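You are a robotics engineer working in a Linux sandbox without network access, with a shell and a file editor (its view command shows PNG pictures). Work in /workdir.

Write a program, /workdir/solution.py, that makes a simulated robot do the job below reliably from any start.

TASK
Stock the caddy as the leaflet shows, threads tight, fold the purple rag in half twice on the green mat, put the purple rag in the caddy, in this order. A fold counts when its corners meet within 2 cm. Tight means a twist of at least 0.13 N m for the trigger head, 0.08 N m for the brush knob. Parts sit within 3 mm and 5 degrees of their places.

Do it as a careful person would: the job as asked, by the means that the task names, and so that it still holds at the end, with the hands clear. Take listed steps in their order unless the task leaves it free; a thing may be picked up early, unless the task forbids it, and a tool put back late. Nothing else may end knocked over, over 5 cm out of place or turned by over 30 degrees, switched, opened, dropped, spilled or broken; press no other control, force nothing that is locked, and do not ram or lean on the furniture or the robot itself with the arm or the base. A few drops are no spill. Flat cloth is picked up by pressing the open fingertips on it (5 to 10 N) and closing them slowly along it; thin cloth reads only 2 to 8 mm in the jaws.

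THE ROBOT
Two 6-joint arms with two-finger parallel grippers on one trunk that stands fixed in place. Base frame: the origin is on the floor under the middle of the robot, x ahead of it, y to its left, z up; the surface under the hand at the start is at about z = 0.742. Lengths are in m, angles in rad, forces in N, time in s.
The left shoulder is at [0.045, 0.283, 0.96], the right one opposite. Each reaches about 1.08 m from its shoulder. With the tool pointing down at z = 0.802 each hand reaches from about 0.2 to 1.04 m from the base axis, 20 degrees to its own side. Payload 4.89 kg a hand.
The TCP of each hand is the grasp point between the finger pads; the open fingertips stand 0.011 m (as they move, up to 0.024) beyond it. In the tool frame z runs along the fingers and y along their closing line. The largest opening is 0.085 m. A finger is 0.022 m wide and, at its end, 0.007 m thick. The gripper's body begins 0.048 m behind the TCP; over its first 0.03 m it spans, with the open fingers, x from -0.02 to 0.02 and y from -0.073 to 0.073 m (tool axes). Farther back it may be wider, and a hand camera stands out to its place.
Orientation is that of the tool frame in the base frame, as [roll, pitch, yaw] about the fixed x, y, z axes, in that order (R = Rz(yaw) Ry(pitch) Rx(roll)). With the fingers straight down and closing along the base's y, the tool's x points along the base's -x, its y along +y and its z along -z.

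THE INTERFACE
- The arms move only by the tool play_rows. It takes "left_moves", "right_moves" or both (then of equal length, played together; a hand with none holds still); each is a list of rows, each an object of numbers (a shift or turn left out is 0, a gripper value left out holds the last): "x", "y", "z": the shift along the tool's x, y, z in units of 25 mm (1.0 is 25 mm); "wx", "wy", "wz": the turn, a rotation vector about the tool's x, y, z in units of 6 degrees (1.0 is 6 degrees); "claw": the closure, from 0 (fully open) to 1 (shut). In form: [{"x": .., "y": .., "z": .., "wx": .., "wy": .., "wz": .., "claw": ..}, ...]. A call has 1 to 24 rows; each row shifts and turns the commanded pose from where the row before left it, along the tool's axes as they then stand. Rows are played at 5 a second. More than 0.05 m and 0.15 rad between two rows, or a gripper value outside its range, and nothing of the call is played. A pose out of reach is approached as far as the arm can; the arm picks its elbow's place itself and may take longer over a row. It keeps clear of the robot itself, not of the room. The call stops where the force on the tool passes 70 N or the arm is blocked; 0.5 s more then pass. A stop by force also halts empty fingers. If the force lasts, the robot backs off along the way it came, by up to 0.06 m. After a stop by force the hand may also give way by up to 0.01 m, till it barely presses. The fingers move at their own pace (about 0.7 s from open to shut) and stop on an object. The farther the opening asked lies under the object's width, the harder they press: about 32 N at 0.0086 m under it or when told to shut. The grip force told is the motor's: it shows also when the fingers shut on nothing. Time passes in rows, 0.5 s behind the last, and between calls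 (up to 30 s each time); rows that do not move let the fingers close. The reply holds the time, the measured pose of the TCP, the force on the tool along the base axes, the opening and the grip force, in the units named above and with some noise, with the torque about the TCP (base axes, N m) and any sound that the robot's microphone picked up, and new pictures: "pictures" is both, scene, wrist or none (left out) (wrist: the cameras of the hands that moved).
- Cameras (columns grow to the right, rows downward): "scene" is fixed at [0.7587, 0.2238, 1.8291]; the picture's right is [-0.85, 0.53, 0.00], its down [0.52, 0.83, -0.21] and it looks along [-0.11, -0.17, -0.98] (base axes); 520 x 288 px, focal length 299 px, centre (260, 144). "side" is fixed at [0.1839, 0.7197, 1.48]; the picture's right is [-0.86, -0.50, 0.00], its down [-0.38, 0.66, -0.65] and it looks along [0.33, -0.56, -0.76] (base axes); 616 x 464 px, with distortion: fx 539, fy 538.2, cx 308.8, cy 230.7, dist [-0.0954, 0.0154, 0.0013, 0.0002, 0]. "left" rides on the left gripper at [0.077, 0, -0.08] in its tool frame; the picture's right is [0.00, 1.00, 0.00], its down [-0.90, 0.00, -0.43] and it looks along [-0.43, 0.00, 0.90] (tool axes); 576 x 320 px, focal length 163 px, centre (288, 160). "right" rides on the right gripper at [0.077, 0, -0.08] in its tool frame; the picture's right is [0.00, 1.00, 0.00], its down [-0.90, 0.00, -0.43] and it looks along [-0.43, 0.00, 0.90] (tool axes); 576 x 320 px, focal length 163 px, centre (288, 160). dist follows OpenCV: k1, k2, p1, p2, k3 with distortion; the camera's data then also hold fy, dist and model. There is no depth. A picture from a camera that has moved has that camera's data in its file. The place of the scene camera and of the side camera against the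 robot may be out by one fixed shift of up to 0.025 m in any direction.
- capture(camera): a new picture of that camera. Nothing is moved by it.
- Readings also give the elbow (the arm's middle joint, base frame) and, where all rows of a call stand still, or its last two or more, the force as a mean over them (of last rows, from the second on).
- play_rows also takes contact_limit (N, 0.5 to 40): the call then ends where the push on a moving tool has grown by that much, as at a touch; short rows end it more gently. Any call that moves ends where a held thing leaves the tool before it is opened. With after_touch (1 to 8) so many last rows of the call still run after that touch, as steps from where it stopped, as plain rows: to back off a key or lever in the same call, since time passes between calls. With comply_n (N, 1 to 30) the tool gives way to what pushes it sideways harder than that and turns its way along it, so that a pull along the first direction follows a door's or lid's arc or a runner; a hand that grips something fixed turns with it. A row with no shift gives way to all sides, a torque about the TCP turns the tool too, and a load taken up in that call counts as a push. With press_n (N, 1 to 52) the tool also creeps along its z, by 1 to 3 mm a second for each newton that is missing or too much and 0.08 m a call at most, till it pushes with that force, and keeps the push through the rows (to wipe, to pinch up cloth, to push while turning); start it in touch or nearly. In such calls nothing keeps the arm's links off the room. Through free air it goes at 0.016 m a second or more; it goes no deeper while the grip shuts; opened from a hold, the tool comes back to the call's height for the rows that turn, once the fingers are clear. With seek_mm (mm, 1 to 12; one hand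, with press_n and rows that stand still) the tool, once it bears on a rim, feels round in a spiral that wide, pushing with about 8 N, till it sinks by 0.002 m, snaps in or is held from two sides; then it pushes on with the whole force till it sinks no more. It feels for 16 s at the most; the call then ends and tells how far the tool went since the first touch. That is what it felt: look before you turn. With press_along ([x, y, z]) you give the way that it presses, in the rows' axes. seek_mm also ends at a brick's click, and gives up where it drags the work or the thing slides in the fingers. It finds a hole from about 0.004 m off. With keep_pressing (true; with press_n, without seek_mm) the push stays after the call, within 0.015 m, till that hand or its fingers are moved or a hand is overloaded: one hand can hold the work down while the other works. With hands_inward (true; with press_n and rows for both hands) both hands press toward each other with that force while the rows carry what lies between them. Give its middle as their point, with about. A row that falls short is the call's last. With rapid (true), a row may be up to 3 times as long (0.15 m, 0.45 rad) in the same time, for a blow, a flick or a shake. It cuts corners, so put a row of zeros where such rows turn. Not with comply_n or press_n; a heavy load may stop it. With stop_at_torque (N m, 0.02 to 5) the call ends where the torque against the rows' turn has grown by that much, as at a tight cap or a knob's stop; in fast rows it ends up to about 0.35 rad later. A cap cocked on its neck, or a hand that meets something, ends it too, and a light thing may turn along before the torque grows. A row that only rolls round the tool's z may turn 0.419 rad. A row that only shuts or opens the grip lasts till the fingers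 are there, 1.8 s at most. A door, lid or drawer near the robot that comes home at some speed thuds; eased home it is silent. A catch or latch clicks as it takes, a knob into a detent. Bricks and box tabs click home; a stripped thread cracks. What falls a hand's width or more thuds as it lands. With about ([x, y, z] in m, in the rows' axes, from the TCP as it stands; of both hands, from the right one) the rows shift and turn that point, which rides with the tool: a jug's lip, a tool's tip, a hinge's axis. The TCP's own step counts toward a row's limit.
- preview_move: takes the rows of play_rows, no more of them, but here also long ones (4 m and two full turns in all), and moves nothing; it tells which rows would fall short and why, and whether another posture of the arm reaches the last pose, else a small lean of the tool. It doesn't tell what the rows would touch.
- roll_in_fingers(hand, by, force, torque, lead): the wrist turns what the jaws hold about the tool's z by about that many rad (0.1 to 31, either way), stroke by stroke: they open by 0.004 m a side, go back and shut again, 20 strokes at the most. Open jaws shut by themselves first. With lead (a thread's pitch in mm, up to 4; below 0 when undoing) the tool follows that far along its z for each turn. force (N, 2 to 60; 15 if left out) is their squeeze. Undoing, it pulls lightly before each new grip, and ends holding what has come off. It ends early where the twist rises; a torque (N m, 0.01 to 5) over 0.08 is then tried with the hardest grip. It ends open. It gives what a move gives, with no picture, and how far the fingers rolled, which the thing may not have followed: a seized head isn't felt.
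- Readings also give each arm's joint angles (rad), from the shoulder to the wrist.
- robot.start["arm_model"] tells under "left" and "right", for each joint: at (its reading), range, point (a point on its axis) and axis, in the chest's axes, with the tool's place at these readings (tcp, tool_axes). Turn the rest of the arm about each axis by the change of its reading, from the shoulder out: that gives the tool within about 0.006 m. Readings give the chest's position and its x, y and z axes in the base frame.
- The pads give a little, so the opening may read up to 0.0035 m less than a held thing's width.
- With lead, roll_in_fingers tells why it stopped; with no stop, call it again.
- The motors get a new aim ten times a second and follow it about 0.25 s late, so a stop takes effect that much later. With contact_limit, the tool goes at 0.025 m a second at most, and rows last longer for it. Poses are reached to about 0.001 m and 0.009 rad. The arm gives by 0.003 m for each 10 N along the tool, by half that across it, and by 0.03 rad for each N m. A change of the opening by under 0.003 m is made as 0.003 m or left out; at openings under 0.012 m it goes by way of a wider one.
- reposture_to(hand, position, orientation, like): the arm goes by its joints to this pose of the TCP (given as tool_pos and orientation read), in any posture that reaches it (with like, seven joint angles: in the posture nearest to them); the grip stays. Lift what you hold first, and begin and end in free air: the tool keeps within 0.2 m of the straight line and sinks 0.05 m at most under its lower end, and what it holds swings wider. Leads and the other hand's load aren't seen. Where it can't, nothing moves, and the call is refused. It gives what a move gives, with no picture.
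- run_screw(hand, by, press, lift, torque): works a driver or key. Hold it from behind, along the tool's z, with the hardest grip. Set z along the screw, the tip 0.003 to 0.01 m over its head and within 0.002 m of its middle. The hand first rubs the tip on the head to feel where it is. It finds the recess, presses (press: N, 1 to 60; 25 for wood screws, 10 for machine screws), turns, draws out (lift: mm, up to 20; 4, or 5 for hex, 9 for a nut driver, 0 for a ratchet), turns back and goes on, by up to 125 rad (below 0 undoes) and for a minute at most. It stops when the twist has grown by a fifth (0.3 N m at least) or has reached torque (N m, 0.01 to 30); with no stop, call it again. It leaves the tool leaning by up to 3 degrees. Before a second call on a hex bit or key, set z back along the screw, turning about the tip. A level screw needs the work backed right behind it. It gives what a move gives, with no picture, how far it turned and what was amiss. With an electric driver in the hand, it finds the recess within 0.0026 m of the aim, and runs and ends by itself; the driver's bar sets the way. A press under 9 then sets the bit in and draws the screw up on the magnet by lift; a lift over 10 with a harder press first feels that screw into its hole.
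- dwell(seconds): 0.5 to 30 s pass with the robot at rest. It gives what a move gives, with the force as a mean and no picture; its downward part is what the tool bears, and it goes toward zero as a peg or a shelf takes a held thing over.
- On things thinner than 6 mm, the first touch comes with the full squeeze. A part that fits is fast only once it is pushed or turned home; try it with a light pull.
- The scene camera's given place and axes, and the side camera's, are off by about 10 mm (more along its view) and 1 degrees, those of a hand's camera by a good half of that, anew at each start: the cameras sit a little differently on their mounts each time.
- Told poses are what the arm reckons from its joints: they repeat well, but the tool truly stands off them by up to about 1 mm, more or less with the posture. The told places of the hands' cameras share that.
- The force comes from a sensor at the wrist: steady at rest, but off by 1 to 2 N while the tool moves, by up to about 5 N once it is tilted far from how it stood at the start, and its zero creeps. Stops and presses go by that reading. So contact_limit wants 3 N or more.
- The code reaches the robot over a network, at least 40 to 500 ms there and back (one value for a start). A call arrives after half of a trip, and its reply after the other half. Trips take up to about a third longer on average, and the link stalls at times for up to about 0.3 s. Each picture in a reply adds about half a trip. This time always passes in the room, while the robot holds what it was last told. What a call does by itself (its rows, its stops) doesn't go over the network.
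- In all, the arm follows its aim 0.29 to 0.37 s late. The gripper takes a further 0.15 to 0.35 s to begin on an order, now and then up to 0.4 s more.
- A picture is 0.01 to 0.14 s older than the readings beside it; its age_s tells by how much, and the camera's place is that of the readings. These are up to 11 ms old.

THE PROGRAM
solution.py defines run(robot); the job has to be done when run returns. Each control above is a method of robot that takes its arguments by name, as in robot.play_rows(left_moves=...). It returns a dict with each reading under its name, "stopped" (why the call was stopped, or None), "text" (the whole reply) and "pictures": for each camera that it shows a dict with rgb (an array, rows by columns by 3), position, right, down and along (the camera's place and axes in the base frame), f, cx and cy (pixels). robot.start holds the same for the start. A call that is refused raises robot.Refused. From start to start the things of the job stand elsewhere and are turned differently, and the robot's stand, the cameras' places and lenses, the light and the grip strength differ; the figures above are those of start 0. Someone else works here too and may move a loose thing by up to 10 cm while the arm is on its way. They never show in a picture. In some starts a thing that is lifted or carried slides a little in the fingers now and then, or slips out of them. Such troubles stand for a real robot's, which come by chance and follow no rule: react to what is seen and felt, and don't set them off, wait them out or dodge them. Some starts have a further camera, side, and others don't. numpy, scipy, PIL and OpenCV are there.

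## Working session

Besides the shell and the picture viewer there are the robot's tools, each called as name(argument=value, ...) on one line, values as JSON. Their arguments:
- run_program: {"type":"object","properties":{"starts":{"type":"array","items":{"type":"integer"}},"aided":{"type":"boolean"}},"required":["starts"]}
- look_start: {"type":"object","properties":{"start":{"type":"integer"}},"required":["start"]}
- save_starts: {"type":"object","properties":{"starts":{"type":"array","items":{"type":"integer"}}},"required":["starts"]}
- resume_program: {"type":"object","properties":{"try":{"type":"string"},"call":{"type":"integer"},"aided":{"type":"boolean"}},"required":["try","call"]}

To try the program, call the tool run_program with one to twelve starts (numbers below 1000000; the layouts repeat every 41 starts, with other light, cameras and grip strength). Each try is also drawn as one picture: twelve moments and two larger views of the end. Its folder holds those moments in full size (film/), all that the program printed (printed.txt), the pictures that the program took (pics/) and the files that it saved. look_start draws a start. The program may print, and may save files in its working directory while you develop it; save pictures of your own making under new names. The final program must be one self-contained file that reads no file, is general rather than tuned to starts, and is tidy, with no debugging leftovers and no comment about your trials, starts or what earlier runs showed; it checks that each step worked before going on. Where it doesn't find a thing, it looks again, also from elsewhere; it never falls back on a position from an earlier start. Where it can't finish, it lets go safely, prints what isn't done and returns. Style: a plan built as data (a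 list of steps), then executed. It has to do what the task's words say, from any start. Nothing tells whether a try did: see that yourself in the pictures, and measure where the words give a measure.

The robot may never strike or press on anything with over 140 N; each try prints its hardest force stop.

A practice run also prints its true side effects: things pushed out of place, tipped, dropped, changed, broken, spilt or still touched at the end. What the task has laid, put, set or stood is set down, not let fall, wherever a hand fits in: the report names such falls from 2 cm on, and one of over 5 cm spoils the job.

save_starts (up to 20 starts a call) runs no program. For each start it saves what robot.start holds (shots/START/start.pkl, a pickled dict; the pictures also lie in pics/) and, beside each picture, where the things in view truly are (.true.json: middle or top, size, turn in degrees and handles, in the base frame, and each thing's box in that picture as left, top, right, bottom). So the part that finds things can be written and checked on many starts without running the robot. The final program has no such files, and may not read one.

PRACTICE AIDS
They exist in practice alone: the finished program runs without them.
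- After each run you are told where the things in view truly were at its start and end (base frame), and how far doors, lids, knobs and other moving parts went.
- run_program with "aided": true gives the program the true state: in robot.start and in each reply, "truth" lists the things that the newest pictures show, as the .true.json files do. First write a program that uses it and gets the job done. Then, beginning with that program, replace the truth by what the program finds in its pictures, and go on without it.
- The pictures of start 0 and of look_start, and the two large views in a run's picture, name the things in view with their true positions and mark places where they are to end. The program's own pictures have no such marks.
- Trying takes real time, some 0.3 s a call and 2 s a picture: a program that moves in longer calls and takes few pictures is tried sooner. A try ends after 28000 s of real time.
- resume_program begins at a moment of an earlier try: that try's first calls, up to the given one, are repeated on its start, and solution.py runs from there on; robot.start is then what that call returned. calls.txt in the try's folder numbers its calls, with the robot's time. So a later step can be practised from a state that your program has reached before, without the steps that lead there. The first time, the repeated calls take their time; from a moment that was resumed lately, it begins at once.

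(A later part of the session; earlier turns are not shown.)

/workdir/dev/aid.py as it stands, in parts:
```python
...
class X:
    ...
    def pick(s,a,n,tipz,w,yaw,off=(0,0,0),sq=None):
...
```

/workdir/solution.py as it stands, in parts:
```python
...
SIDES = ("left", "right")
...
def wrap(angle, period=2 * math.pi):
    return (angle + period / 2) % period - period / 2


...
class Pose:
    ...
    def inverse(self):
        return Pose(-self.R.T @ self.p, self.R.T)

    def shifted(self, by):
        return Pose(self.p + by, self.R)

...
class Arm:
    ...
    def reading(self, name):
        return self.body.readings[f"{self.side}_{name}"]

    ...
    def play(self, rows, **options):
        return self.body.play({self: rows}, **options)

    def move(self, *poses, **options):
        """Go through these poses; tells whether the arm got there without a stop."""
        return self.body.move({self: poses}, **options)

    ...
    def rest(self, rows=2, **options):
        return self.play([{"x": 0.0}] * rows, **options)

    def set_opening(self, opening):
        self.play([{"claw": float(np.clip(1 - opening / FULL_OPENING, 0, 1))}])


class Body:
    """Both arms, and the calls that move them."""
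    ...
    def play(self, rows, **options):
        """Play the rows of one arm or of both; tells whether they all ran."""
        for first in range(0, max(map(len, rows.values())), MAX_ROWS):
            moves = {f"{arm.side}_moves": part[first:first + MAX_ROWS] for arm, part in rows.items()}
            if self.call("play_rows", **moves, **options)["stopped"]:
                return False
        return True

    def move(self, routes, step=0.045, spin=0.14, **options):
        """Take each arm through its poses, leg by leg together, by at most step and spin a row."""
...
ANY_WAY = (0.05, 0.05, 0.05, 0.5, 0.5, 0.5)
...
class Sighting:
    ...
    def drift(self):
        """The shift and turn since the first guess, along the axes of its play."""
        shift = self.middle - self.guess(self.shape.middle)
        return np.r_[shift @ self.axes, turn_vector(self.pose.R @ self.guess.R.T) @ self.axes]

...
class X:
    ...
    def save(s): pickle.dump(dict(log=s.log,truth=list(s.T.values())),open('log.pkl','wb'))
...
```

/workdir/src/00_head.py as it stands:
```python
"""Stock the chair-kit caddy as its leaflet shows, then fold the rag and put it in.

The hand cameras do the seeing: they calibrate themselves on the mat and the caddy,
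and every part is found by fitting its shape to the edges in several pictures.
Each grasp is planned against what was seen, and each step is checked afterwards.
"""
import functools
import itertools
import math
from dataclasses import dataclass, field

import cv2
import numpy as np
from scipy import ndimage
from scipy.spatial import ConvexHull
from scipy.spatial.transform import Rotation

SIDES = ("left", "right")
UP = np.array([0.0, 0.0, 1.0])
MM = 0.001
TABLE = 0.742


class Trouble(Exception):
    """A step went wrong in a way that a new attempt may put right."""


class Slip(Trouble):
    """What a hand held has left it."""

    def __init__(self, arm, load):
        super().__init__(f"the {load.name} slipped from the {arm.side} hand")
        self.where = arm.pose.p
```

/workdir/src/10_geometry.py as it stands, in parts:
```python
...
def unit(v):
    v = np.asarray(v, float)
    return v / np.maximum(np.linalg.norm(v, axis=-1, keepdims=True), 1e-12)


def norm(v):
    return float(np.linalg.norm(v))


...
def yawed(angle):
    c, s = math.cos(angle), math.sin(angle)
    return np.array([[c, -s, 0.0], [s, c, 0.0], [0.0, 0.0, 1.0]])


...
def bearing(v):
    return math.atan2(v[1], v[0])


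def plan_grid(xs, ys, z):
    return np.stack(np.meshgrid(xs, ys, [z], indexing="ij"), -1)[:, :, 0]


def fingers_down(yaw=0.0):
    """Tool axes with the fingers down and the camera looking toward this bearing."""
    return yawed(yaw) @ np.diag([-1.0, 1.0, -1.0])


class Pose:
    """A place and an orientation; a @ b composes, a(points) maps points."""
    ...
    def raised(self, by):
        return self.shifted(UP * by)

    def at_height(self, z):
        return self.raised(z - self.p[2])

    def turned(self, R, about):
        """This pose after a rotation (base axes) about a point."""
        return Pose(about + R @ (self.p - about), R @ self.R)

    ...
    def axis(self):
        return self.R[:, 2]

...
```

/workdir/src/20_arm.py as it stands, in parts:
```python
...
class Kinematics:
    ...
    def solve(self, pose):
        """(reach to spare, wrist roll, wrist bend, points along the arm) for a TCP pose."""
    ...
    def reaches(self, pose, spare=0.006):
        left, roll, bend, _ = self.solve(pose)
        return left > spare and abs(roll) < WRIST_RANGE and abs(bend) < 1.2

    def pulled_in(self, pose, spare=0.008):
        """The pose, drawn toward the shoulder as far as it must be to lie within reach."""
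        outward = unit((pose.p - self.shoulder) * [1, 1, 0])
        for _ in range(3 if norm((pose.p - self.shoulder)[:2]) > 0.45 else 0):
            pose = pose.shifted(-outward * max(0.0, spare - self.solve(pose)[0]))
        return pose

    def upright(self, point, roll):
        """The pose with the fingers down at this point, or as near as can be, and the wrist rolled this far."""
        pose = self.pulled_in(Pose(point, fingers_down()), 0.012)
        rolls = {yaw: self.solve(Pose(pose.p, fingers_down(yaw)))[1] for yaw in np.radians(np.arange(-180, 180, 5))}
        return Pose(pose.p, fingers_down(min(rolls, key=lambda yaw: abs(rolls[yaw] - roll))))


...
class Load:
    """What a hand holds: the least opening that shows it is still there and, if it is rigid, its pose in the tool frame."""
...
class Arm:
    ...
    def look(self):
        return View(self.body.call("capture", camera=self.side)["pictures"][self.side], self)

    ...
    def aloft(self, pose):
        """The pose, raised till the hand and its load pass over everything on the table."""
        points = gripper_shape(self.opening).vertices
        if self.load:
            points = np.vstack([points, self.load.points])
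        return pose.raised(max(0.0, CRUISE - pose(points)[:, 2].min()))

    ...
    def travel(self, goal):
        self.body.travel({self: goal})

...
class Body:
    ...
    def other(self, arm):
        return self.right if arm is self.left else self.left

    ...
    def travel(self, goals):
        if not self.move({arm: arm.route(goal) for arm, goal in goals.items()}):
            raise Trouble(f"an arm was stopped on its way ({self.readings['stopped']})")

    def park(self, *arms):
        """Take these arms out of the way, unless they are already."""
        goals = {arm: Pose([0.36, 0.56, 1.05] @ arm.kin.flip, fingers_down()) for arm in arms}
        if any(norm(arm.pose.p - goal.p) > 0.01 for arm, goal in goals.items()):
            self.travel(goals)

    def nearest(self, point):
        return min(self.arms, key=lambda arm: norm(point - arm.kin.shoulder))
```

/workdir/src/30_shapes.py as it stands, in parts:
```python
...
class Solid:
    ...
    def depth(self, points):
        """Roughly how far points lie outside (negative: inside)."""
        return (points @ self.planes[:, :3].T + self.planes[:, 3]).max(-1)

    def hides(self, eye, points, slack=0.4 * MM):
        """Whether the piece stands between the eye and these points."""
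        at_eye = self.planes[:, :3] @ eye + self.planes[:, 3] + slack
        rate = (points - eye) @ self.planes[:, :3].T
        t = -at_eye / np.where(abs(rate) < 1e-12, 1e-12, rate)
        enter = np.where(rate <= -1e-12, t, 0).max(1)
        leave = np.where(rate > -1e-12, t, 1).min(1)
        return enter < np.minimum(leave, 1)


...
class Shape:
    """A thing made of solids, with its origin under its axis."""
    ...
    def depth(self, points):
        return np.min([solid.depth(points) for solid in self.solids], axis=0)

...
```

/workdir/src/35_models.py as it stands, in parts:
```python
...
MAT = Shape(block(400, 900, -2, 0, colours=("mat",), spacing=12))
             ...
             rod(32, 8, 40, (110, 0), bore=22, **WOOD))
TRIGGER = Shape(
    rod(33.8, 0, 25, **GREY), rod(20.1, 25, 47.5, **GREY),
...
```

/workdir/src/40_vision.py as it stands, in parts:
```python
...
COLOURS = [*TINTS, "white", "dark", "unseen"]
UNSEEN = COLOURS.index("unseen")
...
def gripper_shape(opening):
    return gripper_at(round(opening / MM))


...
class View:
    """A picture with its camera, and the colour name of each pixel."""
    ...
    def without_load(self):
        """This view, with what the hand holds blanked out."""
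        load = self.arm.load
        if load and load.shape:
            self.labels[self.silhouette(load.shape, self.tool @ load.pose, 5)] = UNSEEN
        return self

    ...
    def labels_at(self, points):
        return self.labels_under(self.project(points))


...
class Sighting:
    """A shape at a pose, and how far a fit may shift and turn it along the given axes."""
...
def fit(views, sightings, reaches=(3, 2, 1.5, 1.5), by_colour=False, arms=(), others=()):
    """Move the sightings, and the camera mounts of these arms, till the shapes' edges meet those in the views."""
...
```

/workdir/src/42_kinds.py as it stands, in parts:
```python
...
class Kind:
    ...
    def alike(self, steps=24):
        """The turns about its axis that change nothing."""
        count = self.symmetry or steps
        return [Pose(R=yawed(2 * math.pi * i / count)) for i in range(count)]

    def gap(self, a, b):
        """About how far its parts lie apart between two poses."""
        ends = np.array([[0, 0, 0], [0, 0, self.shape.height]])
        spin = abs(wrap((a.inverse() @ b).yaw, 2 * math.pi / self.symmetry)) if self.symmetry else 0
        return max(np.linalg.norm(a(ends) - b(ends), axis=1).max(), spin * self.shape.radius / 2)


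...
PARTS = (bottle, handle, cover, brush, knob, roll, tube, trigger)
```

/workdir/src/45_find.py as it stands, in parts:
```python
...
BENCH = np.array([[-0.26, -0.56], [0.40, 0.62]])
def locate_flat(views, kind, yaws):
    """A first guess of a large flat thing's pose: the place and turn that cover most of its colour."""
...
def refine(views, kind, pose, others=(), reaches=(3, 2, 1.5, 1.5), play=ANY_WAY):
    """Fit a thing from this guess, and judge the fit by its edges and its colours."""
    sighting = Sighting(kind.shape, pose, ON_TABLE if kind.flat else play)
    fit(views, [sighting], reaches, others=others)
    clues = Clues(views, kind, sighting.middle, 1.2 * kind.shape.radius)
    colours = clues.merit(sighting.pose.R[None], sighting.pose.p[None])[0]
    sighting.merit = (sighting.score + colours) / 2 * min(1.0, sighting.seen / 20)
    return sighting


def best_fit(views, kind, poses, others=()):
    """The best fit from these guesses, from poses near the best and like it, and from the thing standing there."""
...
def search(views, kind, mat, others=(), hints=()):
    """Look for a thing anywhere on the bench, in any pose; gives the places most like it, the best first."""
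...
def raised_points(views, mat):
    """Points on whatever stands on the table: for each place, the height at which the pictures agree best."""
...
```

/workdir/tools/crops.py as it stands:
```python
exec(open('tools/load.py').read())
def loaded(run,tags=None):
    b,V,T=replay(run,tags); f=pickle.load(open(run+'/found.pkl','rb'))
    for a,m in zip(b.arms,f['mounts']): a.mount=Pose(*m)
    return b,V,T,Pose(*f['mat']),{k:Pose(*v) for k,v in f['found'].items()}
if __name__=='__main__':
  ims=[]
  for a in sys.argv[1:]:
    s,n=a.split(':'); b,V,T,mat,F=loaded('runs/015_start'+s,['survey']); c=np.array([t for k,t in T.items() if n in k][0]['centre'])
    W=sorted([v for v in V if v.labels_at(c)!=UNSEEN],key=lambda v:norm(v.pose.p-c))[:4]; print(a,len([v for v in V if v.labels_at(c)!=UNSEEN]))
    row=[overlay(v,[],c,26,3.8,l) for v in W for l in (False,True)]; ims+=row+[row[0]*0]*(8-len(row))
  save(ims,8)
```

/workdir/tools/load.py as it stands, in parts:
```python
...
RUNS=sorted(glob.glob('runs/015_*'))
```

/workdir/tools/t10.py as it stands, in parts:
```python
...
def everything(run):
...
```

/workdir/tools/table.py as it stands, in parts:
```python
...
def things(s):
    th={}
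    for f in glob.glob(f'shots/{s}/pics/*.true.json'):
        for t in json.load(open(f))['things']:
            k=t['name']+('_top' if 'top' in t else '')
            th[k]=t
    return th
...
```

```bash
cd /workdir && python - <<'E'
s=open('src/45_find.py').read()
s=s.replace('''    sighting.merit = (sighting.score''','''    sighting.views = views
    sighting.merit = (sighting.score''')
s+='''def leaflet_heights(points, plan):
    """The height over each place of the plan of the board that leans back beyond the mat (all in the mat's frame)."""
    points = points[(points[:, 0] > MAT.vertices[:, 0].max()) & (abs(points[:, 1]) < MAT.vertices[:, 1].max())]
    if len(points) < 60:
        return 0.0
    terms, random = np.c_[np.ones(len(points)), points[:, 1:]], np.random.default_rng(0)
    planes = [np.linalg.lstsq(terms[picks], points[picks, 0], rcond=None)[0] for picks in random.integers(len(points), size=(200, 3))]
    on_it = max((abs(terms @ plane - points[:, 0]) < 0.005 for plane in planes if plane[2] > 0.2), key=np.sum, default=[])
    if np.sum(on_it) < 50:
        return 0.0
    foot, skew, lean = np.linalg.lstsq(terms[on_it], points[on_it, 0], rcond=None)[0]
    x, y = plan[..., 0], plan[..., 1]
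    beside = (y < points[on_it, 1].min() - 0.04) | (y > points[on_it, 1].max() + 0.04)
    return np.where(beside, 0.0, np.clip((x - foot - skew * y) / lean, 0, 0.27))


def clutter(views, mat, things):
    """Points on all that stands on the table besides the known things."""
    cell, points = 0.008, raised_points(views, mat)
    for thing in things:
        points = points[thing.shape.depth(thing.pose.local(points)) > 0.015]
    points = mat.local(points)
    plan = plan_grid(*[np.arange(low - 0.06, high + 0.1, cell) for low, high in BENCH.T], 0.0)
    heights = np.zeros(plan.shape[:2])
    np.maximum.at(heights, tuple(np.rint((points - plan[0, 0])[:, :2] / cell).astype(int).T), points[:, 2])
    labels = np.array([view.labels_at(mat(plan)) for view in views])
    dark, purple = ((labels == COLOURS.index(name)).sum(0) > 0.6 * (labels != UNSEEN).sum(0) for name in ("dark", "purple"))
    # Plain dark boxes show their height only here and there.
    patches, count = ndimage.label(dark)
    tops = np.r_[0, ndimage.maximum(ndimage.maximum_filter(heights, 5), patches, np.arange(count) + 1)]
    heights = np.maximum(np.maximum(heights, tops[patches]), np.maximum(0.01 * purple, leaflet_heights(points, plan)))
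    lowest = ndimage.minimum_filter(heights, 3)
    return mat(np.vstack([(plan + UP * (heights - down)[..., None])[heights - down > np.maximum(lowest - cell, 0)]
                          for down in np.arange(0, 0.3, cell)]))


'''
open('src/45_find.py','w').write(s)
E
cat > src/50_bench.py <<'E'
# ---------------------------------------------------------------- what is known of the bench

# Where the left and the right hand look from: x and y from the middle of the mat, and the camera's bearing.
SURVEY = (((-0.08, 0.14, 0), (-0.08, -0.42, 0)), ((0.14, 0.16, 100), (0.14, -0.42, -100)), ((0.17, 0.46, 155), (0.12, -0.12, -155)),
          ((0.02, 0.52, -120), (0.02, -0.1, 120)), ((-0.12, 0.45, -30), (-0.12, -0.15, 30)))
SURE, LIKELY = 0.55, 0.42
IN_SEAT = (0.003, 0.003, 0.003, 0.05, 0.05, 0.1)


class Bench:
    """The mat, the pose of each thing as last seen, the parts seated in the caddy, and the clutter round them."""

    def __init__(self, body):
        self.body, self.things, self.seated = body, {}, {}
        self.mat = self.clutter = None

    def others(self, kind=None):
        return [thing for other, thing in self.things.items() if other is not kind]

    def note(self, kind, sighting):
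        self.things[kind] = sighting
        for part, place in self.seated.items():
            self.things[part] = Sighting(part.shape, self.things[caddy].pose @ place)

    def tour(self, lift=0.0):
        """Pictures of the whole bench, by both hands, from all round."""
        views = []
        for stops in SURVEY:
            goals = {}
            for arm, (x, y, facing) in zip(self.body.arms, stops):
                pose = arm.kin.pulled_in(Pose(self.mat([x, y, 0.32 + lift]), fingers_down(math.radians(facing))), 0.015)
                goals[arm] = pose if arm.kin.reaches(pose) else arm.kin.upright(pose.p, arm.kin.solve(pose)[1] * 0.9)
            self.body.travel(goals)
            views += [arm.look() for arm in self.body.arms]
        return views

    def calibrate(self):
        """Find the mat and the caddy, and with them how the cameras sit on the hands; then find all else."""
        arms, pictures = self.body.arms, self.body.robot.start["pictures"]
        first = [View(pictures[arm.side], arm) for arm in arms] + [View(pictures["scene"])]
        self.mat = locate_flat(first, green_mat, range(-20, 21, 4))
        views = self.tour()
        mat = Sighting(MAT, self.mat)
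        fit(views, [mat], (12, 8, 5), by_colour=True, arms=arms)
        box = self.recognise(views, caddy)
        fit(views, [mat, box], (6, 4), by_colour=True, arms=arms)
        box = best_fit(views, caddy, [box.pose])
        fit(views, [mat, box], arms=arms)
        self.mat = mat.pose
        self.take_stock(views)
        if caddy not in self.things:
            raise Trouble("the caddy is not to be seen")
        fit(views, [mat, *(thing for thing in self.things.values() if thing.merit > SURE)], (2, 1.5, 1.5), arms=arms)

    def recognise(self, views, kind):
        """The best fit of a thing to these views, wherever it is."""
        hints = [self.things[kind].pose] if kind in self.things else []
        if kind.flat:
            return best_fit(views, kind, [*hints, locate_flat(views, kind, range(0, 180, 4))], self.others(kind))
        if kind is tube and rack in self.things:
            hints.append(self.things[rack].pose @ TUBE_HOLDER)
        found = search(views, kind, self.mat, self.others(kind), hints)
        return found[0] if found else Sighting(kind.shape, Pose())

    def take_stock(self, views):
        loose = [kind for kind in (caddy, rack, *PARTS) if kind not in self.seated]
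        for kind in loose:
            found = self.recognise(views, kind)
            self.things.pop(kind, None) if found.merit < LIKELY and kind is not caddy else self.note(kind, found)
        self.clutter = clutter(views, self.mat, self.others())

    def look_round(self, arm, point):
        """Three pictures from round a point, with the hand above everything."""
        self.body.park(self.body.other(arm))
        views, first = [], math.copysign(2.0, arm.roll)
        for roll in (first, 0.0, -first):
            over = arm.aloft(arm.kin.upright(point, roll))
            arm.travel(arm.kin.upright(over([0.02, 0, 0]), roll))
            views.append(arm.look().without_load())
        return views

    def examine(self, kind, arm=None):
        """Find a thing afresh from close by; if it isn't there, look over the whole bench for it."""
        for attempt in range(5):
            if kind in self.things:
                point = self.things[kind].middle
                views = self.look_round(arm or self.body.nearest(point), point)
                found = self.recognise(views, kind)
                if found.merit > SURE - 0.02 * attempt:
                    self.note(kind, found)
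                    if norm(found.middle - point) < 0.06 and self.shows(views[-1], kind):
                        return found
                    continue
            if any(arm.load for arm in self.body.arms):
                break
            self.take_stock(self.tour(-0.025 * (attempt % 3)))
        raise Trouble(f"the {kind.name} is not to be found")

    def shows(self, view, kind):
        """Whether this one picture bears out the pose of a thing."""
        known = self.things[kind]
        here = refine([view], kind, known.pose, self.others(kind), (2, 1.5), (0.002,) * 3 + (0.02,) * 3)
        return here.merit > LIKELY and kind.gap(here.pose, known.pose) < 0.005

    def is_seated(self, arm, kind, place):
        """Look at the caddy from close by, and tell whether this part sits at its place in it."""
        self.things.pop(kind, None)
        views = self.look_round(arm, self.things[caddy].pose(place.p))
        box = self.recognise(views, caddy)
        if box.merit > LIKELY:
            self.note(caddy, box)
        wanted = self.things[caddy].pose @ place
        found = refine(views, kind, wanted, self.others(kind), play=IN_SEAT)
        self.things[kind] = found
        return found.merit > LIKELY and kind.gap(found.pose, wanted) < 0.005


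E
cat > src/55_planner.py <<'E'
# ---------------------------------------------------------------- choosing grips

STEEPEST = math.radians(62)
RELEASE = 0.008


class Room:
    """The obstacles round a hand, as points; each is drawn down to the table, since the hand comes from above."""

    def __init__(self, bench, kind=None):
        points = np.vstack([thing.pose(thing.shape.surface) for thing in bench.others(kind)])
        points = np.vstack([points - UP * down for down in np.arange(0, 0.2, 0.012)])
        points = points[points[:, 2] > TABLE]
        self.known = points[np.unique(np.rint(points / [0.003, 0.003, 0.008]), axis=0, return_index=True)[1]]
        self.clutter, self.mat = bench.clutter, bench.mat

    def gaps(self, pose, opening):
        """How far each piece of the hand stays from the known things, and from the clutter."""
        hand = gripper_shape(opening)
        low, high = hand.vertices.min(0) - 0.025, hand.vertices.max(0) + 0.025
        for points in (self.known, self.clutter):
            local = pose.local(points)
            local = local[((local > low) & (local < high)).all(1)]
            yield np.array([solid.gap(local) for solid in hand.solids])

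    def cost(self, arm, pose, opening, rise=0.05):
        """How awkward this pose of the hand is, and the way up from it; infinite if it can't be had."""
        slant = math.pi - pose.tilt
        if slant > STEEPEST or pose(gripper_shape(opening).vertices)[:, 2].min() < TABLE + 1.5 * MM:
            return math.inf
        if not (arm.kin.reaches(pose) and arm.kin.reaches(pose.raised(rise))):
            return math.inf
        known, clutter = self.gaps(pose, opening)
        if known.min() < MM:
            return math.inf
        crowding = (1 / (1 + np.maximum(np.r_[known, clutter], 0) / 0.006) ** 2).sum() - 300 * np.minimum(clutter, 0).sum()
        return crowding + 1.5 * slant ** 2 + 0.02 * arm.kin.solve(pose)[1] ** 2

    def easiest(self, arm, poses, grip, opening, rise=0.05):
        """Of these poses of a thing, the one at which the grip costs least: (cost, pose)."""
        return min(((self.cost(arm, pose @ grip.pose, opening, rise), pose) for pose in poses), key=lambda item: item[0])

    def free_spots(self, arms, count=3):
        """Places on the mat, within these arms' reach, that lie farthest from everything."""
        spots = self.mat(plan_grid(np.arange(-0.14, 0.15, 0.02), np.arange(-0.38, 0.39, 0.02), 0.0)).reshape(-1, 3)
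        spots = np.array([spot for spot in spots if all(arm.kin.solve(Pose(spot + UP * 0.2, fingers_down()))[0] > 0.02 for arm in arms)])
        free = cKDTree(np.vstack([self.known, self.clutter])[:, :2]).query(spots[:, :2])[0]
        chosen = []
        for spot in spots[np.argsort(-free)]:
            if all(norm(spot - other) > 0.06 for other in chosen):
                chosen.append(spot)
        return [Pose(spot).at_height(TABLE) for spot in chosen[:count]]


@dataclass
class Carry:
    """A way to move a thing: by which arm and grip, from which pose to which, and whether that is its seat."""
    cost: float
    arm: Arm
    grip: Grip
    start: Pose
    end: Pose
    home: bool


def levelled(kind, pose):
    """The same pose of a round thing, turned about its axis so that its y lies level."""
    if kind.symmetry or pose.tilt < 0.05:
        return pose
    y = unit(np.cross(UP, pose.axis))
    return Pose(pose.p, np.c_[np.cross(y, pose.axis), y, pose.axis])


def resting(kind, spot, R):
    """The thing with this orientation on a spot of the table, turned every way about the vertical."""
    shape = kind.shape
    pose = Pose(spot.p - R @ shape.middle, R).at_height(TABLE - (shape.vertices @ R[2]).min())
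    return [pose.turned(yawed(yaw), spot.p) for yaw in np.radians(np.arange(0, 360, 20))]


def choose_carry(bench, seat):
    """The best way to take a part to its seat or, failing that, to a place and pose from which it can get there."""
    kind, room = seat.kind, Room(bench, seat.kind)
    starts = [levelled(kind, bench.things[kind].pose) @ twist for twist in kind.alike()]
    picks = []
    for arm, grip in itertools.product(bench.body.arms, kind.grips):
        cost, start = room.easiest(arm, starts, grip, grip.opening)
        picks += [(cost + 0.3 * grip.rank, arm, grip, start)] if cost < math.inf else []
    picks.sort(key=lambda pick: pick[0])
    home = bench.things[caddy].pose @ seat.place

    def seated(arm, grip):
        if seat.thread and grip.pose.axis[2] > -0.999 or seat.thread and grip.rank:
            return []
        return [home @ twist for twist in seat.twists()]

    @functools.cache
    def spots(arm):
        return room.free_spots({arm, bench.body.nearest(home.p)})

    def standing(arm, grip):
        return [pose for spot in spots(arm) for pose in resting(kind, spot, np.eye(3))] if kind is not tube else []

    def lying(arm, grip):
        across = grip.pose.R[:, 1]
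        ups = [sign * np.cross(UP, across) for sign in (-1, 1)]
        up = min(ups, key=lambda up: up @ grip.pose.axis)
        return [pose for spot in spots(arm) for pose in resting(kind, spot, np.array([UP, np.cross(up, UP), up]))]

    for ends in (seated, standing, lying):
        best = None
        for cost, arm, grip, start in picks:
            if best and cost > best.cost or cost > picks[0][0] + 3:
                break
            poses = ends(arm, grip)
            if poses:
                more, end = room.easiest(arm, poses, grip, grip.width + RELEASE, seat.entry + 0.02 if ends is seated else 0.05)
                if cost + more < (best.cost if best else math.inf):
                    best = Carry(cost + more, arm, grip, start, end, ends is seated)
        if best:
            return best
    raise Trouble(f"no hand can get at the {kind.name}")


E
python - <<'E'
s=open('/workdir/src/30_shapes.py').read()
s=s.replace('''    def hides(self, eye, points, slack''','''    def gap(self, points, most=0.025):
        """The depth of the nearest point, if it comes within most."""
        near = ((points > self.vertices.min(0) - most) & (points < self.vertices.max(0) + most)).all(1)
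        return self.depth(points[near]).min(initial=most)

    def hides(self, eye, points, slack''')
open('/workdir/src/30_shapes.py','w').write(s)
s=open('/workdir/src/00_head.py').read()
s=s.replace('import ConvexHull','import ConvexHull, cKDTree')
open('/workdir/src/00_head.py','w').write(s)
s=open('/workdir/src/35_models.py').read()
s=s.replace('TRIGGER = Shape(','TUBE_HOLDER = Pose([-0.1, 0, 0.008])\nTRIGGER = Shape(')
open('/workdir/src/35_models.py','w').write(s)
E
```

```text
(no output)
```

```bash
cd /workdir && cat > src/60_stock.py <<'E'
# ---------------------------------------------------------------- stocking the caddy

IN_HAND = (0.006, 0.0003, 0.006, 0.005, 0.15, 0.02)


@dataclass
class Thread:
    """A right-handed thread: its pitch and length, and the twist at which it is surely tight."""
    pitch: float
    length: float
    twist: float


@dataclass
class Stock:
    """A step of the leaflet: a part, where its foot ends in the caddy, and how far above that it first meets anything."""
    kind: Kind
    foot: tuple
    entry: float
    thread: Thread = None

    def __str__(self):
        return f"{'screw on' if self.thread else 'put in'} the {self.kind.name}"

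    @property
    def place(self):
        return Pose(self.foot)

    def twists(self):
        """The turns about its axis with which the part may be set in."""
        return [Pose(R=yawed(yaw)) for yaw in np.radians(np.arange(0, 360, 15))] if self.thread else self.kind.alike()

    def do(self, bench):
        for _ in range(4):
            bench.examine(self.kind)
            carry = choose_carry(bench, self)
            trace("carry", carry)  #D
            take(bench, self.kind, carry)
            if carry.home:
                break
            set_down(bench, self.kind, carry.arm, carry.end)
        else:
            raise Trouble(f"the {self.kind.name} doesn't come within reach of its place")
        arm = carry.arm
        insert(bench, arm, self, bring_over(bench, arm, self, carry.end))
        if self.thread:
            tighten(bench, arm, self, carry.grip)
        place = Pose(self.foot, bench.things[caddy].pose.R.T @ yawed((arm.pose @ arm.load.pose).yaw) if self.kind.symmetry == 1 else
                     bench.things[caddy].pose.R.T @ carry.end.R)
        let_go(arm)
        if not bench.is_seated(arm, self.kind, place):
            raise Trouble(f"the {self.kind.name} isn't at its place")
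        bench.seated[self.kind] = place


def take(bench, kind, carry):
    """Come up to a part, see that it is still there, and grip it."""
    arm, grip = carry.arm, carry.grip
    bench.body.park(bench.body.other(arm))
    arm.set_opening(grip.opening)
    goal = carry.start @ grip.pose
    overlap = carry.start(kind.shape.vertices)[:, 2].max() - goal(gripper_shape(grip.opening).vertices)[:, 2].min()
    before = arm.kin.pulled_in(goal.shifted(goal.axis * (overlap + 0.012) / goal.axis[2]))
    arm.travel(before)
    if not bench.shows(arm.look(), kind):
        raise Trouble(f"the {kind.name} is no longer where it was")
    arrived = arm.move(goal, step=0.005, contact_limit=6)
    if arrived:
        arm.set_opening(0)
    trace("take", arrived, (goal.local(arm.pose.p) * 1000).round(1), arm.opening, grip.width)  #D
    if not arrived or abs(arm.opening - grip.width + 0.0015) > 0.004:
        arm.set_opening(grip.opening)
        arm.move(before, step=0.02)
        raise Trouble(f"the fingers didn't close well on the {kind.name}")
    held = grip.pose.inverse().shifted(-goal.local(arm.pose.p) * [1, 0, 1])
    arm.load = Load(kind.name, arm.opening - 0.006, kind.shape, held)
    seen_in_hand(arm, arm.look(), "grip")  #D
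    del bench.things[kind]


def seen_in_hand(arm, view, tag):
    """The pose in the tool frame at which the hand's camera shows its load."""
    held = Sighting(arm.load.shape, view.tool @ arm.load.pose, IN_HAND, view.tool.R)
    fit([view], [held], (5, 3, 2, 1.5, 1.5))
    trace("in hand " + tag, arm, held)  #D
    return view.tool.inverse() @ held.pose


def let_go(arm):
    """Open a little, and draw the fingers back along themselves."""
    arm.load = None
    arm.set_opening(arm.opening + RELEASE + 0.002)
    arm.move(arm.kin.pulled_in(arm.pose.shifted(-0.04 * arm.pose.axis)), step=0.02)


def set_down(bench, kind, arm, end):
    """Set the held part on the table at this pose."""
    arm.travel(end.raised(0.015) @ arm.load.pose.inverse())
    seen_in_hand(arm, arm.look(), "relay")  #D
    arm.move(end.raised(-0.006) @ arm.load.pose.inverse(), step=0.002, contact_limit=4)
    bench.things[kind] = Sighting(kind.shape, arm.pose @ arm.load.pose)
    trace("set down at", round((bench.things[kind].pose.p[2] - end.p[2]) * 1000, 1))  #D
    let_go(arm)


def bring_over(bench, arm, step, end):
    """Bring the held part over its seat, and see that the caddy hasn't moved; gives the part's pose when home."""
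    place = bench.things[caddy].pose.inverse() @ end
    for _ in range(3):
        end = bench.things[caddy].pose @ place
        arm.travel(end.raised(step.entry + 0.015) @ arm.load.pose.inverse())
        view = arm.look()
        seen_in_hand(arm, view, "over")
        if bench.shows(view.without_load(), caddy):
            return end
        bench.examine(caddy, arm)
    raise Trouble("the caddy doesn't stay where it was seen")


def insert(bench, arm, step, end):
    """Lower the held part into its seat; where it lands on a rim, feel on which side, and try again a little off it."""
    bottom = end.p[2] + (step.thread.length if step.thread else 0.0)
    random = np.random.default_rng(0)
    arm.move(end.raised(step.entry + 0.004) @ arm.load.pose.inverse(), step=0.01)
    arm.rest(3)
    free_force, free_moment = arm.force, np.array(arm.reading("moment"))

    def foot():
        return (arm.pose @ arm.load.pose).p

    for attempt in range(25):
        height = foot()[2] - bottom
        depths = np.r_[np.arange(0.0015, min(0.009, height), 0.0015), np.arange(0.012, height - 0.004, 0.004),
                       np.arange(max(height - 0.003, 0.0015), height + 0.004, 0.0015)]
        arm.play(arm.rows([arm.pose.raised(-depth) for depth in np.unique(depths)]), contact_limit=4)
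        trace("  peck", attempt, "left %.1f" % ((foot()[2] - bottom) * 1000), "at", (end.local(foot()) * 1000).round(1)[:2], arm.force - free_force)  #D
        if foot()[2] - bottom < 0.002:
            return
        arm.rest(6, press_n=6, press_along=(-arm.pose.R[2]).tolist())
        force, moment = arm.force - free_force, arm.reading("moment") - free_moment
        moment -= np.cross(foot() - arm.pose.p, force)
        rim = np.cross(UP, moment) / max(force[2], 1.0)
        trace("     press left %.1f" % ((foot()[2] - bottom) * 1000), force.round(1), "rim", (rim @ end.R * 1000).round(0)[:2], arm.opening)  #D
        if force[2] > 2:
            aside = -0.0012 * unit(rim) + 0.0003 * random.normal(size=3) * [1, 1, 0]
            arm.move(arm.pose.raised(0.0035), arm.pose.raised(0.0035).shifted(aside))
    raise Trouble(f"the {step.kind.name} doesn't go into its place")


def tighten(bench, arm, step, grip):
    """Screw the held part down, stroke by stroke, till the twist tells that it is tight."""
    thread, room, begin = step.thread, Room(bench, step.kind), arm.pose
    centre, opening = (begin @ arm.load.pose).p, grip.width + RELEASE

    def turned(angle, sunk=0.0):
        return begin.turned(yawed(-angle), centre).raised(-sunk)

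    def clear_arc(way):
        return next(angle - 0.1 for angle in np.arange(0.1, 7, 0.1)
                    if not arm.kin.reaches(turned(way * angle)) or min(map(min, room.gaps(turned(way * angle, thread.length), opening))) < 0.003)

    ahead, behind = clear_arc(1), clear_arc(-1)
    stroke = math.pi if step.kind.symmetry else min(ahead + behind, 4.0)
    trace("arc", ahead, behind)  #D
    angle, total = 0.0, 0.0
    while total < 2 * math.pi * (thread.length / thread.pitch + 2):
        angles = np.linspace(0, ahead - angle, 2 + int((ahead - angle) / 0.09))[1:]
        rows = arm.rows([arm.pose.turned(yawed(-part), centre) for part in angles])
        ran = arm.play(rows, press_n=4, stop_at_torque=thread.twist)
        total += ahead - angle
        trace("  stroke", ran, "total %.0f" % math.degrees(total), "z %.1f" % (((arm.pose @ arm.load.pose).p[2] - TABLE) * 1000), arm.force, arm.reading("moment"), arm.opening, "yaw %.0f" % math.degrees((bench.things[caddy].pose.inverse() @ arm.pose @ arm.load.pose).yaw), bench.body.readings["stopped"])  #D
        if not ran:
            arm.rest(3)  #D
            trace("  rest", arm.reading("moment"))  #D
            return
        load, arm.load, angle = arm.load, None, ahead - stroke
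        again = turned(angle, min(thread.length, thread.pitch * total / (2 * math.pi)))
        arm.set_opening(opening + 0.002)
        lift = 0.03 if step.kind.symmetry else 0.0
        arm.move(arm.pose.raised(lift), turned((ahead + angle) / 2).raised(lift), again.raised(lift), again)
        arm.set_opening(0)
        arm.load = load
        load.pose = Pose(R=yawed(stroke)) @ load.pose if step.kind.symmetry else load.pose
    raise Trouble(f"the {step.kind.name} doesn't get tight")


E
cat > src/90_main.py <<'E'
# ---------------------------------------------------------------- the job

PLAN = [
    Stock(bottle, (-0.066, 0.1012, 0.005), entry=0.0375),
    Stock(tube, (-0.066, 0.1012, 0.013), entry=0.12),
    Stock(trigger, (-0.066, 0.1012, 0.12), entry=0.021, thread=Thread(pitch=0.003, length=0.0065, twist=0.17)),
    Stock(brush, (0.0048, 0.1012, 0.005), entry=0.013),
    Stock(knob, (0.0048, 0.1012, 0.043), entry=0.008, thread=Thread(pitch=0.0015, length=0.004, twist=0.12)),
    Stock(handle, (0.07, 0.1012, 0.005), entry=0.043),
    Stock(roll, (0.07, 0.1012, 0.085), entry=0.0705),
    Stock(cover, (0.07, 0.1012, 0.0865), entry=0.075),
]
ATTEMPTS = 4


def run(robot):
    bench = Bench(Body(robot))
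    dev_begin(bench)  #D
    bench.calibrate()
    for step in PLAN:
        trace("=====", step)  #D
        for attempt in range(ATTEMPTS):
            try:
                step.do(bench)
                break
            except Trouble as trouble:
                print(f"{step}: {trouble}")
                trace("TROUBLE", trouble)  #D
                if any(arm.load for arm in bench.body.arms):
                    return
        else:
            return
    bench.body.park(*bench.body.arms)
E
cat > dev/wrap.py <<'E'


# ---- development aids (not in the final program)
import pickle, time, traceback, os, re
np.set_printoptions(precision=3, suppress=True, linewidth=250)
class D: items=[]; T={}; bench=None; out=None; t0=time.time()
NAMES={'bottle':'square bottle','brush':'seat brush'}
def truth_error(name,s,R=None):
    t=D.T.get(NAMES.get(name,name))
    if t is None or 'centre' not in t: return ''
    e=(s.middle-t['centre'])*1000
    if name=='caddy': return 'err %s yaw %.1f'%(e[:2].round(1),wrap(math.degrees(s.pose.yaw)-t['yaw'],360))
    return 'err %s tilt %d/%d'%((e if R is None else e@R).round(1),math.degrees(s.pose.tilt),t['tilt'])
def trace(*a):
    if a[0]=='carry':
        c=a[1]; T0,T1=c.start@c.grip.pose,c.end@c.grip.pose
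        a=('carry %s cost %.2f rank %d slant %d>%d home %s'%(c.arm.side,c.cost,c.grip.rank,180-math.degrees(T0.tilt),180-math.degrees(T1.tilt),c.home),c.start.p,c.end.p)
    elif str(a[0]).startswith('in hand'):
        arm,h=a[1:]; d=h.drift()
        a=(a[0],'score %.2f/%d'%(h.score,h.seen),'drift',(d[[0,2]]*1000).round(1),'%.1fdeg'%math.degrees(d[4]),'| assumed',truth_error(arm.load.name,Sighting(h.shape,h.guess),arm.pose.R),'| fit',truth_error(arm.load.name,h,arm.pose.R))
    print('%4.0f #%d v%d'%(D.bench.body.readings['clock'],D.calls,len(D.items)-1),*a,file=D.out,flush=True)
def dev_begin(bench):
    D.bench=bench; D.out=open('dev.txt','w'); D.calls=0; D.items=[]; D.T={}
    def truths(r):
        for t in r.get('truth') or []: D.T[t['name']+('_top' if 'top' in t else '')]=t
    truths(bench.body.robot.start)
    call=Body.call
    def logged(self,name,**k):
        r=call(self,name,**k); D.calls+=1; truths(r)
        if r.get('stopped') and not any(x in k for x in ('contact_limit','stop_at_torque')): trace('STOPPED',r['stopped'])
        for l in r['text'].split('\n'):
            if 'sound' in l.lower() or 'heard' in l.lower(): trace('SOUND',l[:150])
        if name=='capture':
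            arm=getattr(self,k['camera']); pic=dict(r['pictures'][arm.side]); pic['jpg']=cv2.imencode('.png',pic.pop('rgb'))[1]
            D.items.append(dict(tag=getattr(D,'tag',''),side=arm.side,pic=pic,readings={k:v for k,v in self.readings.items() if k.startswith(SIDES)},truth=dict(D.T),call=D.calls,
                mount=(arm.mount.p,arm.mount.R),load=arm.load and arm.load.shape and (arm.load.name,arm.load.pose.p,arm.load.pose.R),things={k.name:(s.pose.p,s.pose.R) for k,s in bench.things.items()},mat=bench.mat and (bench.mat.p,bench.mat.R)))
        return r
    Body.call=logged
    rec=Bench.recognise
    def recognise(self,views,kind):
        s=rec(self,views,kind); trace('  found',kind.name,'n%d merit %.2f'%(len(views),s.merit),s.middle,'tilt %d'%math.degrees(s.pose.tilt),truth_error(kind.name,s)); return s
    Bench.recognise=recognise
    ref=refine
    def refine2(views,kind,pose,others=(),reaches=(3,2,1.5,1.5),play=ANY_WAY):
        s=ref(views,kind,pose,others,reaches,play)
        if len(views)==1 or play is IN_SEAT: trace('  check',kind.name,'n%d merit %.2f score %.2f/%d gap %.1f'%(len(views),s.merit,s.score,s.seen,kind.gap(s.pose,pose)*1000),(s.drift()[:3]*1000).round(1),truth_error(kind.name,s))
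        return s
    globals()['refine']=refine2
main_run=run
def run(robot):
    try: main_run(robot)
    except Exception: print(traceback.format_exc()[-900:]); trace(traceback.format_exc())
    finally:
        trace('END real %.0f cpu %.0f'%(time.time()-D.t0,time.process_time()))
        pickle.dump(dict(start={k:v for k,v in robot.start.items()},items=D.items,clutter=D.bench.clutter),open('log.pkl','wb'))
E
cat > build.sh <<'E'
#!/bin/bash
# build.sh final | build.sh [extra dev files]
cd /workdir
if [ "$1" = final ]; then cat src/*.py | grep -v '#D$' > solution.py; else cat src/*.py "$@" dev/wrap.py > solution.py; fi
python -m py_compile solution.py && wc -l solution.py
E
chmod +x build.sh; ./build.sh
cat > tools/t16.py <<'E'
exec(open('tools/crops.py').read().split("if __name__")[0])
def trace(*a): pass
def one(r):
    b,V,T,mat,F=loaded(r,['survey']); bench=Bench(b); bench.mat=mat; t0=time.time(); bench.take_stock(V); out=[r[-2:]+' %.0fs clutter %d'%(time.time()-t0,len(bench.clutter))]
    for step in PLAN:
        t0=time.time(); line=step.kind.name.split()[-1]
        for i in range(3):
            try: c=choose_carry(bench,step)
            except Trouble as e: line+=' '+str(e); break
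            T0,T1=c.start@c.grip.pose,c.end@c.grip.pose
            line+=' %s%.1f r%d %d>%d'%(c.arm.side[0].upper(),c.cost,c.grip.rank,round(180-math.degrees(T0.tilt)),round(180-math.degrees(T1.tilt)))
            bench.things[step.kind]=Sighting(step.kind.shape,c.end)
            if c.home: break
        bench.seated[step.kind]=step.place; bench.note(caddy,bench.things[caddy]); out.append(line+' (%.0fs)'%(time.time()-t0))
    q=mat.local(bench.clutter); q=q[np.argsort(q[:,2])]; im=np.zeros((200,340,3),np.uint8)
    col=cv2.applyColorMap((q[:,2]/0.28*255).clip(0,255).astype(np.uint8)[:,None],cv2.COLORMAP_TURBO)[:,0,::-1]
    for p,c in zip(q,col): cv2.circle(im,(int((0.72-p[1])/0.004),int((0.5-p[0])/0.004)),1,c.tolist(),-1)
    cv2.rectangle(im,(int(0.27/0.004),int(.3/.004)),(int(1.17/.004),int(.7/.004)),(0,120,0))
    return ' | '.join(out),im
from multiprocessing import Pool
R=Pool(2).map(one,[r for r in RUNS if len(sys.argv)<2 or r[-2:] in sys.argv[1:]])
for l,_ in R: print(l)
save([i for _,i in R],4)
E
export OMP_NUM_THREADS=1 OPENBLAS_NUM_THREADS=1; time python tools/t16.py
```

```text
1638 solution.py
43 43s clutter 9837 | bottle L1.7 r0 0>0 (0s) | tube L2.3 r0 0>0 (1s) | head L2.0 r1 12>0 L1.9 r1 0>0 L1.9 r1 0>0 (6s) | brush R1.7 r0 0>0 R1.6 r0 0>0 R1.6 r0 0>0 (9s) | knob R2.1 r0 0>0 (1s) | handle L1.7 r0 0>0 (2s) | roll L1.8 r0 0>0 (3s) | cover R3.8 r1 44>45 R3.9 r0 45>45 (2s)
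44 46s clutter 9767 | bottle R1.7 r0 0>0 (0s) | tube L2.2 r0 0>0 (1s) | head L1.6 r0 0>0 (0s) | brush L1.7 r0 0>0 L1.6 r0 0>0 L1.6 r0 0>0 (7s) | knob R2.2 r0 0>0 (1s) | handle L1.6 r0 0>0 (1s) | roll R2.0 r0 11>15 (1s) | cover R3.8 r1 44>45 R4.1 r0 30>60 (2s)
49 43s clutter 9642 | bottle R1.9 r0 15>15 (0s) | tube L2.2 r0 1>0 (1s) | head L4.3 r0 28>60 L1.6 r0 0>0 (3s) | brush R1.7 r0 0>0 R1.6 r0 0>0 R1.6 r0 0>0 (6s) | knob R3.9 r1 44>45 R3.8 r0 45>45 R2.1 r0 0>0 (3s) | handle L1.6 r0 0>0 (2s) | roll R1.8 r0 0>0 (2s) | cover R3.5 r0 44>45 R3.9 r0 45>45 (2s)
52 41s clutter 8907 | bottle R1.7 r0 0>0 (0s) | tube L2.2 r0 0>0 (1s) | head L2.1 r1 5>15 L1.9 r1 0>0 L1.9 r1 0>0 (3s) | brush R1.7 r0 0>0 R1.6 r0 0>0 R1.6 r0 0>0 (7s) | knob R3.8 r1 45>45 L3.5 r0 45>45 L2.1 r0 0>0 (4s) | handle L1.6 r0 0>0 (1s) | roll R1.8 r0 0>0 (2s) | cover R2.1 r0 0>0 (1s)
57 48s clutter 9449 | bottle L1.7 r0 0>0 (0s) | tube L2.3 r0 0>0 (1s) | head L1.7 r0 0>0 (0s) | brush L1.7 r0 0>0 L1.6 r0 0>0 L1.6 r0 0>0 (6s) | knob R1.6 r0 0>0 L2.1 r0 0>0 (4s) | handle L2.2 r1 15>15 (1s) | roll R2.0 r0 15>15 (1s) | cover R3.8 r1 45>45 R4.0 r0 45>45 (2s)
59 47s clutter 9446 | bottle R1.7 r0 0>0 (0s) | tube L2.2 r0 0>0 (1s) | head L1.7 r0 2>0 (0s) | brush R1.7 r0 0>0 R1.6 r0 0>0 R1.6 r0 0>0 (5s) | knob R3.8 r1 44>45 L3.5 r0 45>45 L2.1 r0 0>0 (3s) | handle L3.3 r1 6>45 (1s) | roll L1.8 r0 0>0 (2s) | cover R3.8 r1 44>45 R3.9 r0 45>45 (2s)
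61 51s clutter 9292 | bottle L2.5 r0 30>30 (0s) | tube L2.3 r0 1>0 (1s) | head L2.3 r1 8>0 L1.9 r1 0>0 L1.9 r1 0>0 (5s) | brush R1.7 r0 0>0 R1.6 r0 0>0 R1.6 r0 0>0 (7s) | knob R3.8 r1 44>45 L3.5 r0 45>45 L2.1 r0 0>0 (5s) | handle L1.9 r0 16>15 (2s) | roll L1.8 r0 0>0 (2s) | cover R3.8 r1 44>45 R3.9 r0 45>45 (2s)
63 41s clutter 9927 | bottle L1.7 r0 0>0 (0s) | tube L2.2 r0 0>0 (1s) | head L2.1 r1 5>0 L1.9 r1 0>0 L1.9 r1 0>0 (3s) | brush R1.7 r0 0>0 R1.6 r0 0>0 R1.6 r0 0>0 (4s) | knob L3.8 r1 45>45 L3.5 r0 45>45 L2.1 r0 0>0 (3s) | handle L2.1 r1 8>15 R3.5 r0 45>45 (1s) | roll L2.3 r0 0>0 (1s) | cover R3.8 r1 45>45 L3.9 r0 45>45 (1s)
66 41s clutter 9061 | bottle R1.9 r0 15>15 (0s) | tube L2.3 r0 1>0 (1s) | head L2.2 r1 4>0 R4.1 r1 30>60 L1.7 r0 0>0 (2s) | brush L1.7 r0 0>0 L1.6 r0 0>0 L1.6 r0 0>0 (5s) | knob R3.7 r1 42>45 R3.5 r0 45>45 R2.1 r0 0>0 (2s) | handle L4.2 r1 16>60 (0s) | roll R1.8 r0 0>0 (2s) | cover R3.8 r1 44>45 R3.9 r0 45>45 (1s)
67 49s clutter 8730 | bottle R1.9 r0 15>15 (0s) | tube L2.3 r0 1>0 (1s) | head L1.6 r0 0>0 (0s) | brush L1.6 r0 0>0 L1.6 r0 0>0 L1.6 r0 0>0 (6s) | knob R2.1 r0 2>0 (1s) | handle L1.6 r0 0>0 (2s) | roll R1.8 r0 0>0 (1s) | cover R3.5 r0 44>45 R3.9 r0 45>45 (2s)
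71 39s clutter 8639 | bottle L1.7 r0 0>0 (0s) | tube L2.2 r0 0>0 (1s) | head L2.0 r0 26>0 (0s) | brush L1.6 r0 0>0 L1.6 r0 0>0 L1.6 r0 0>0 (7s) | knob L2.1 r0 0>0 (1s) | handle L1.6 r0 0>0 (1s) | roll R1.8 r0 0>0 (3s) | cover L3.8 r1 45>45 L3.9 r0 45>45 (2s)
77 46s clutter 8186 | bottle L1.7 r0 0>0 (0s) | tube L2.2 r0 0>0 (1s) | head L2.0 r1 7>0 L1.9 r1 0>0 L1.9 r1 0>0 (3s) | brush L1.7 r0 0>0 L1.6 r0 0>0 L1.6 r0 0>0 (5s) | knob R3.7 r1 43>45 R3.5 r0 45>45 L2.1 r0 0>0 (3s) | handle L1.6 r0 0>0 (1s) | roll R1.8 r0 0>0 (1s) | cover R3.5 r0 44>45 R4.1 r0 30>60 (2s)
real	6m14.827s
user	12m10.679s
sys	0m2.055s
```

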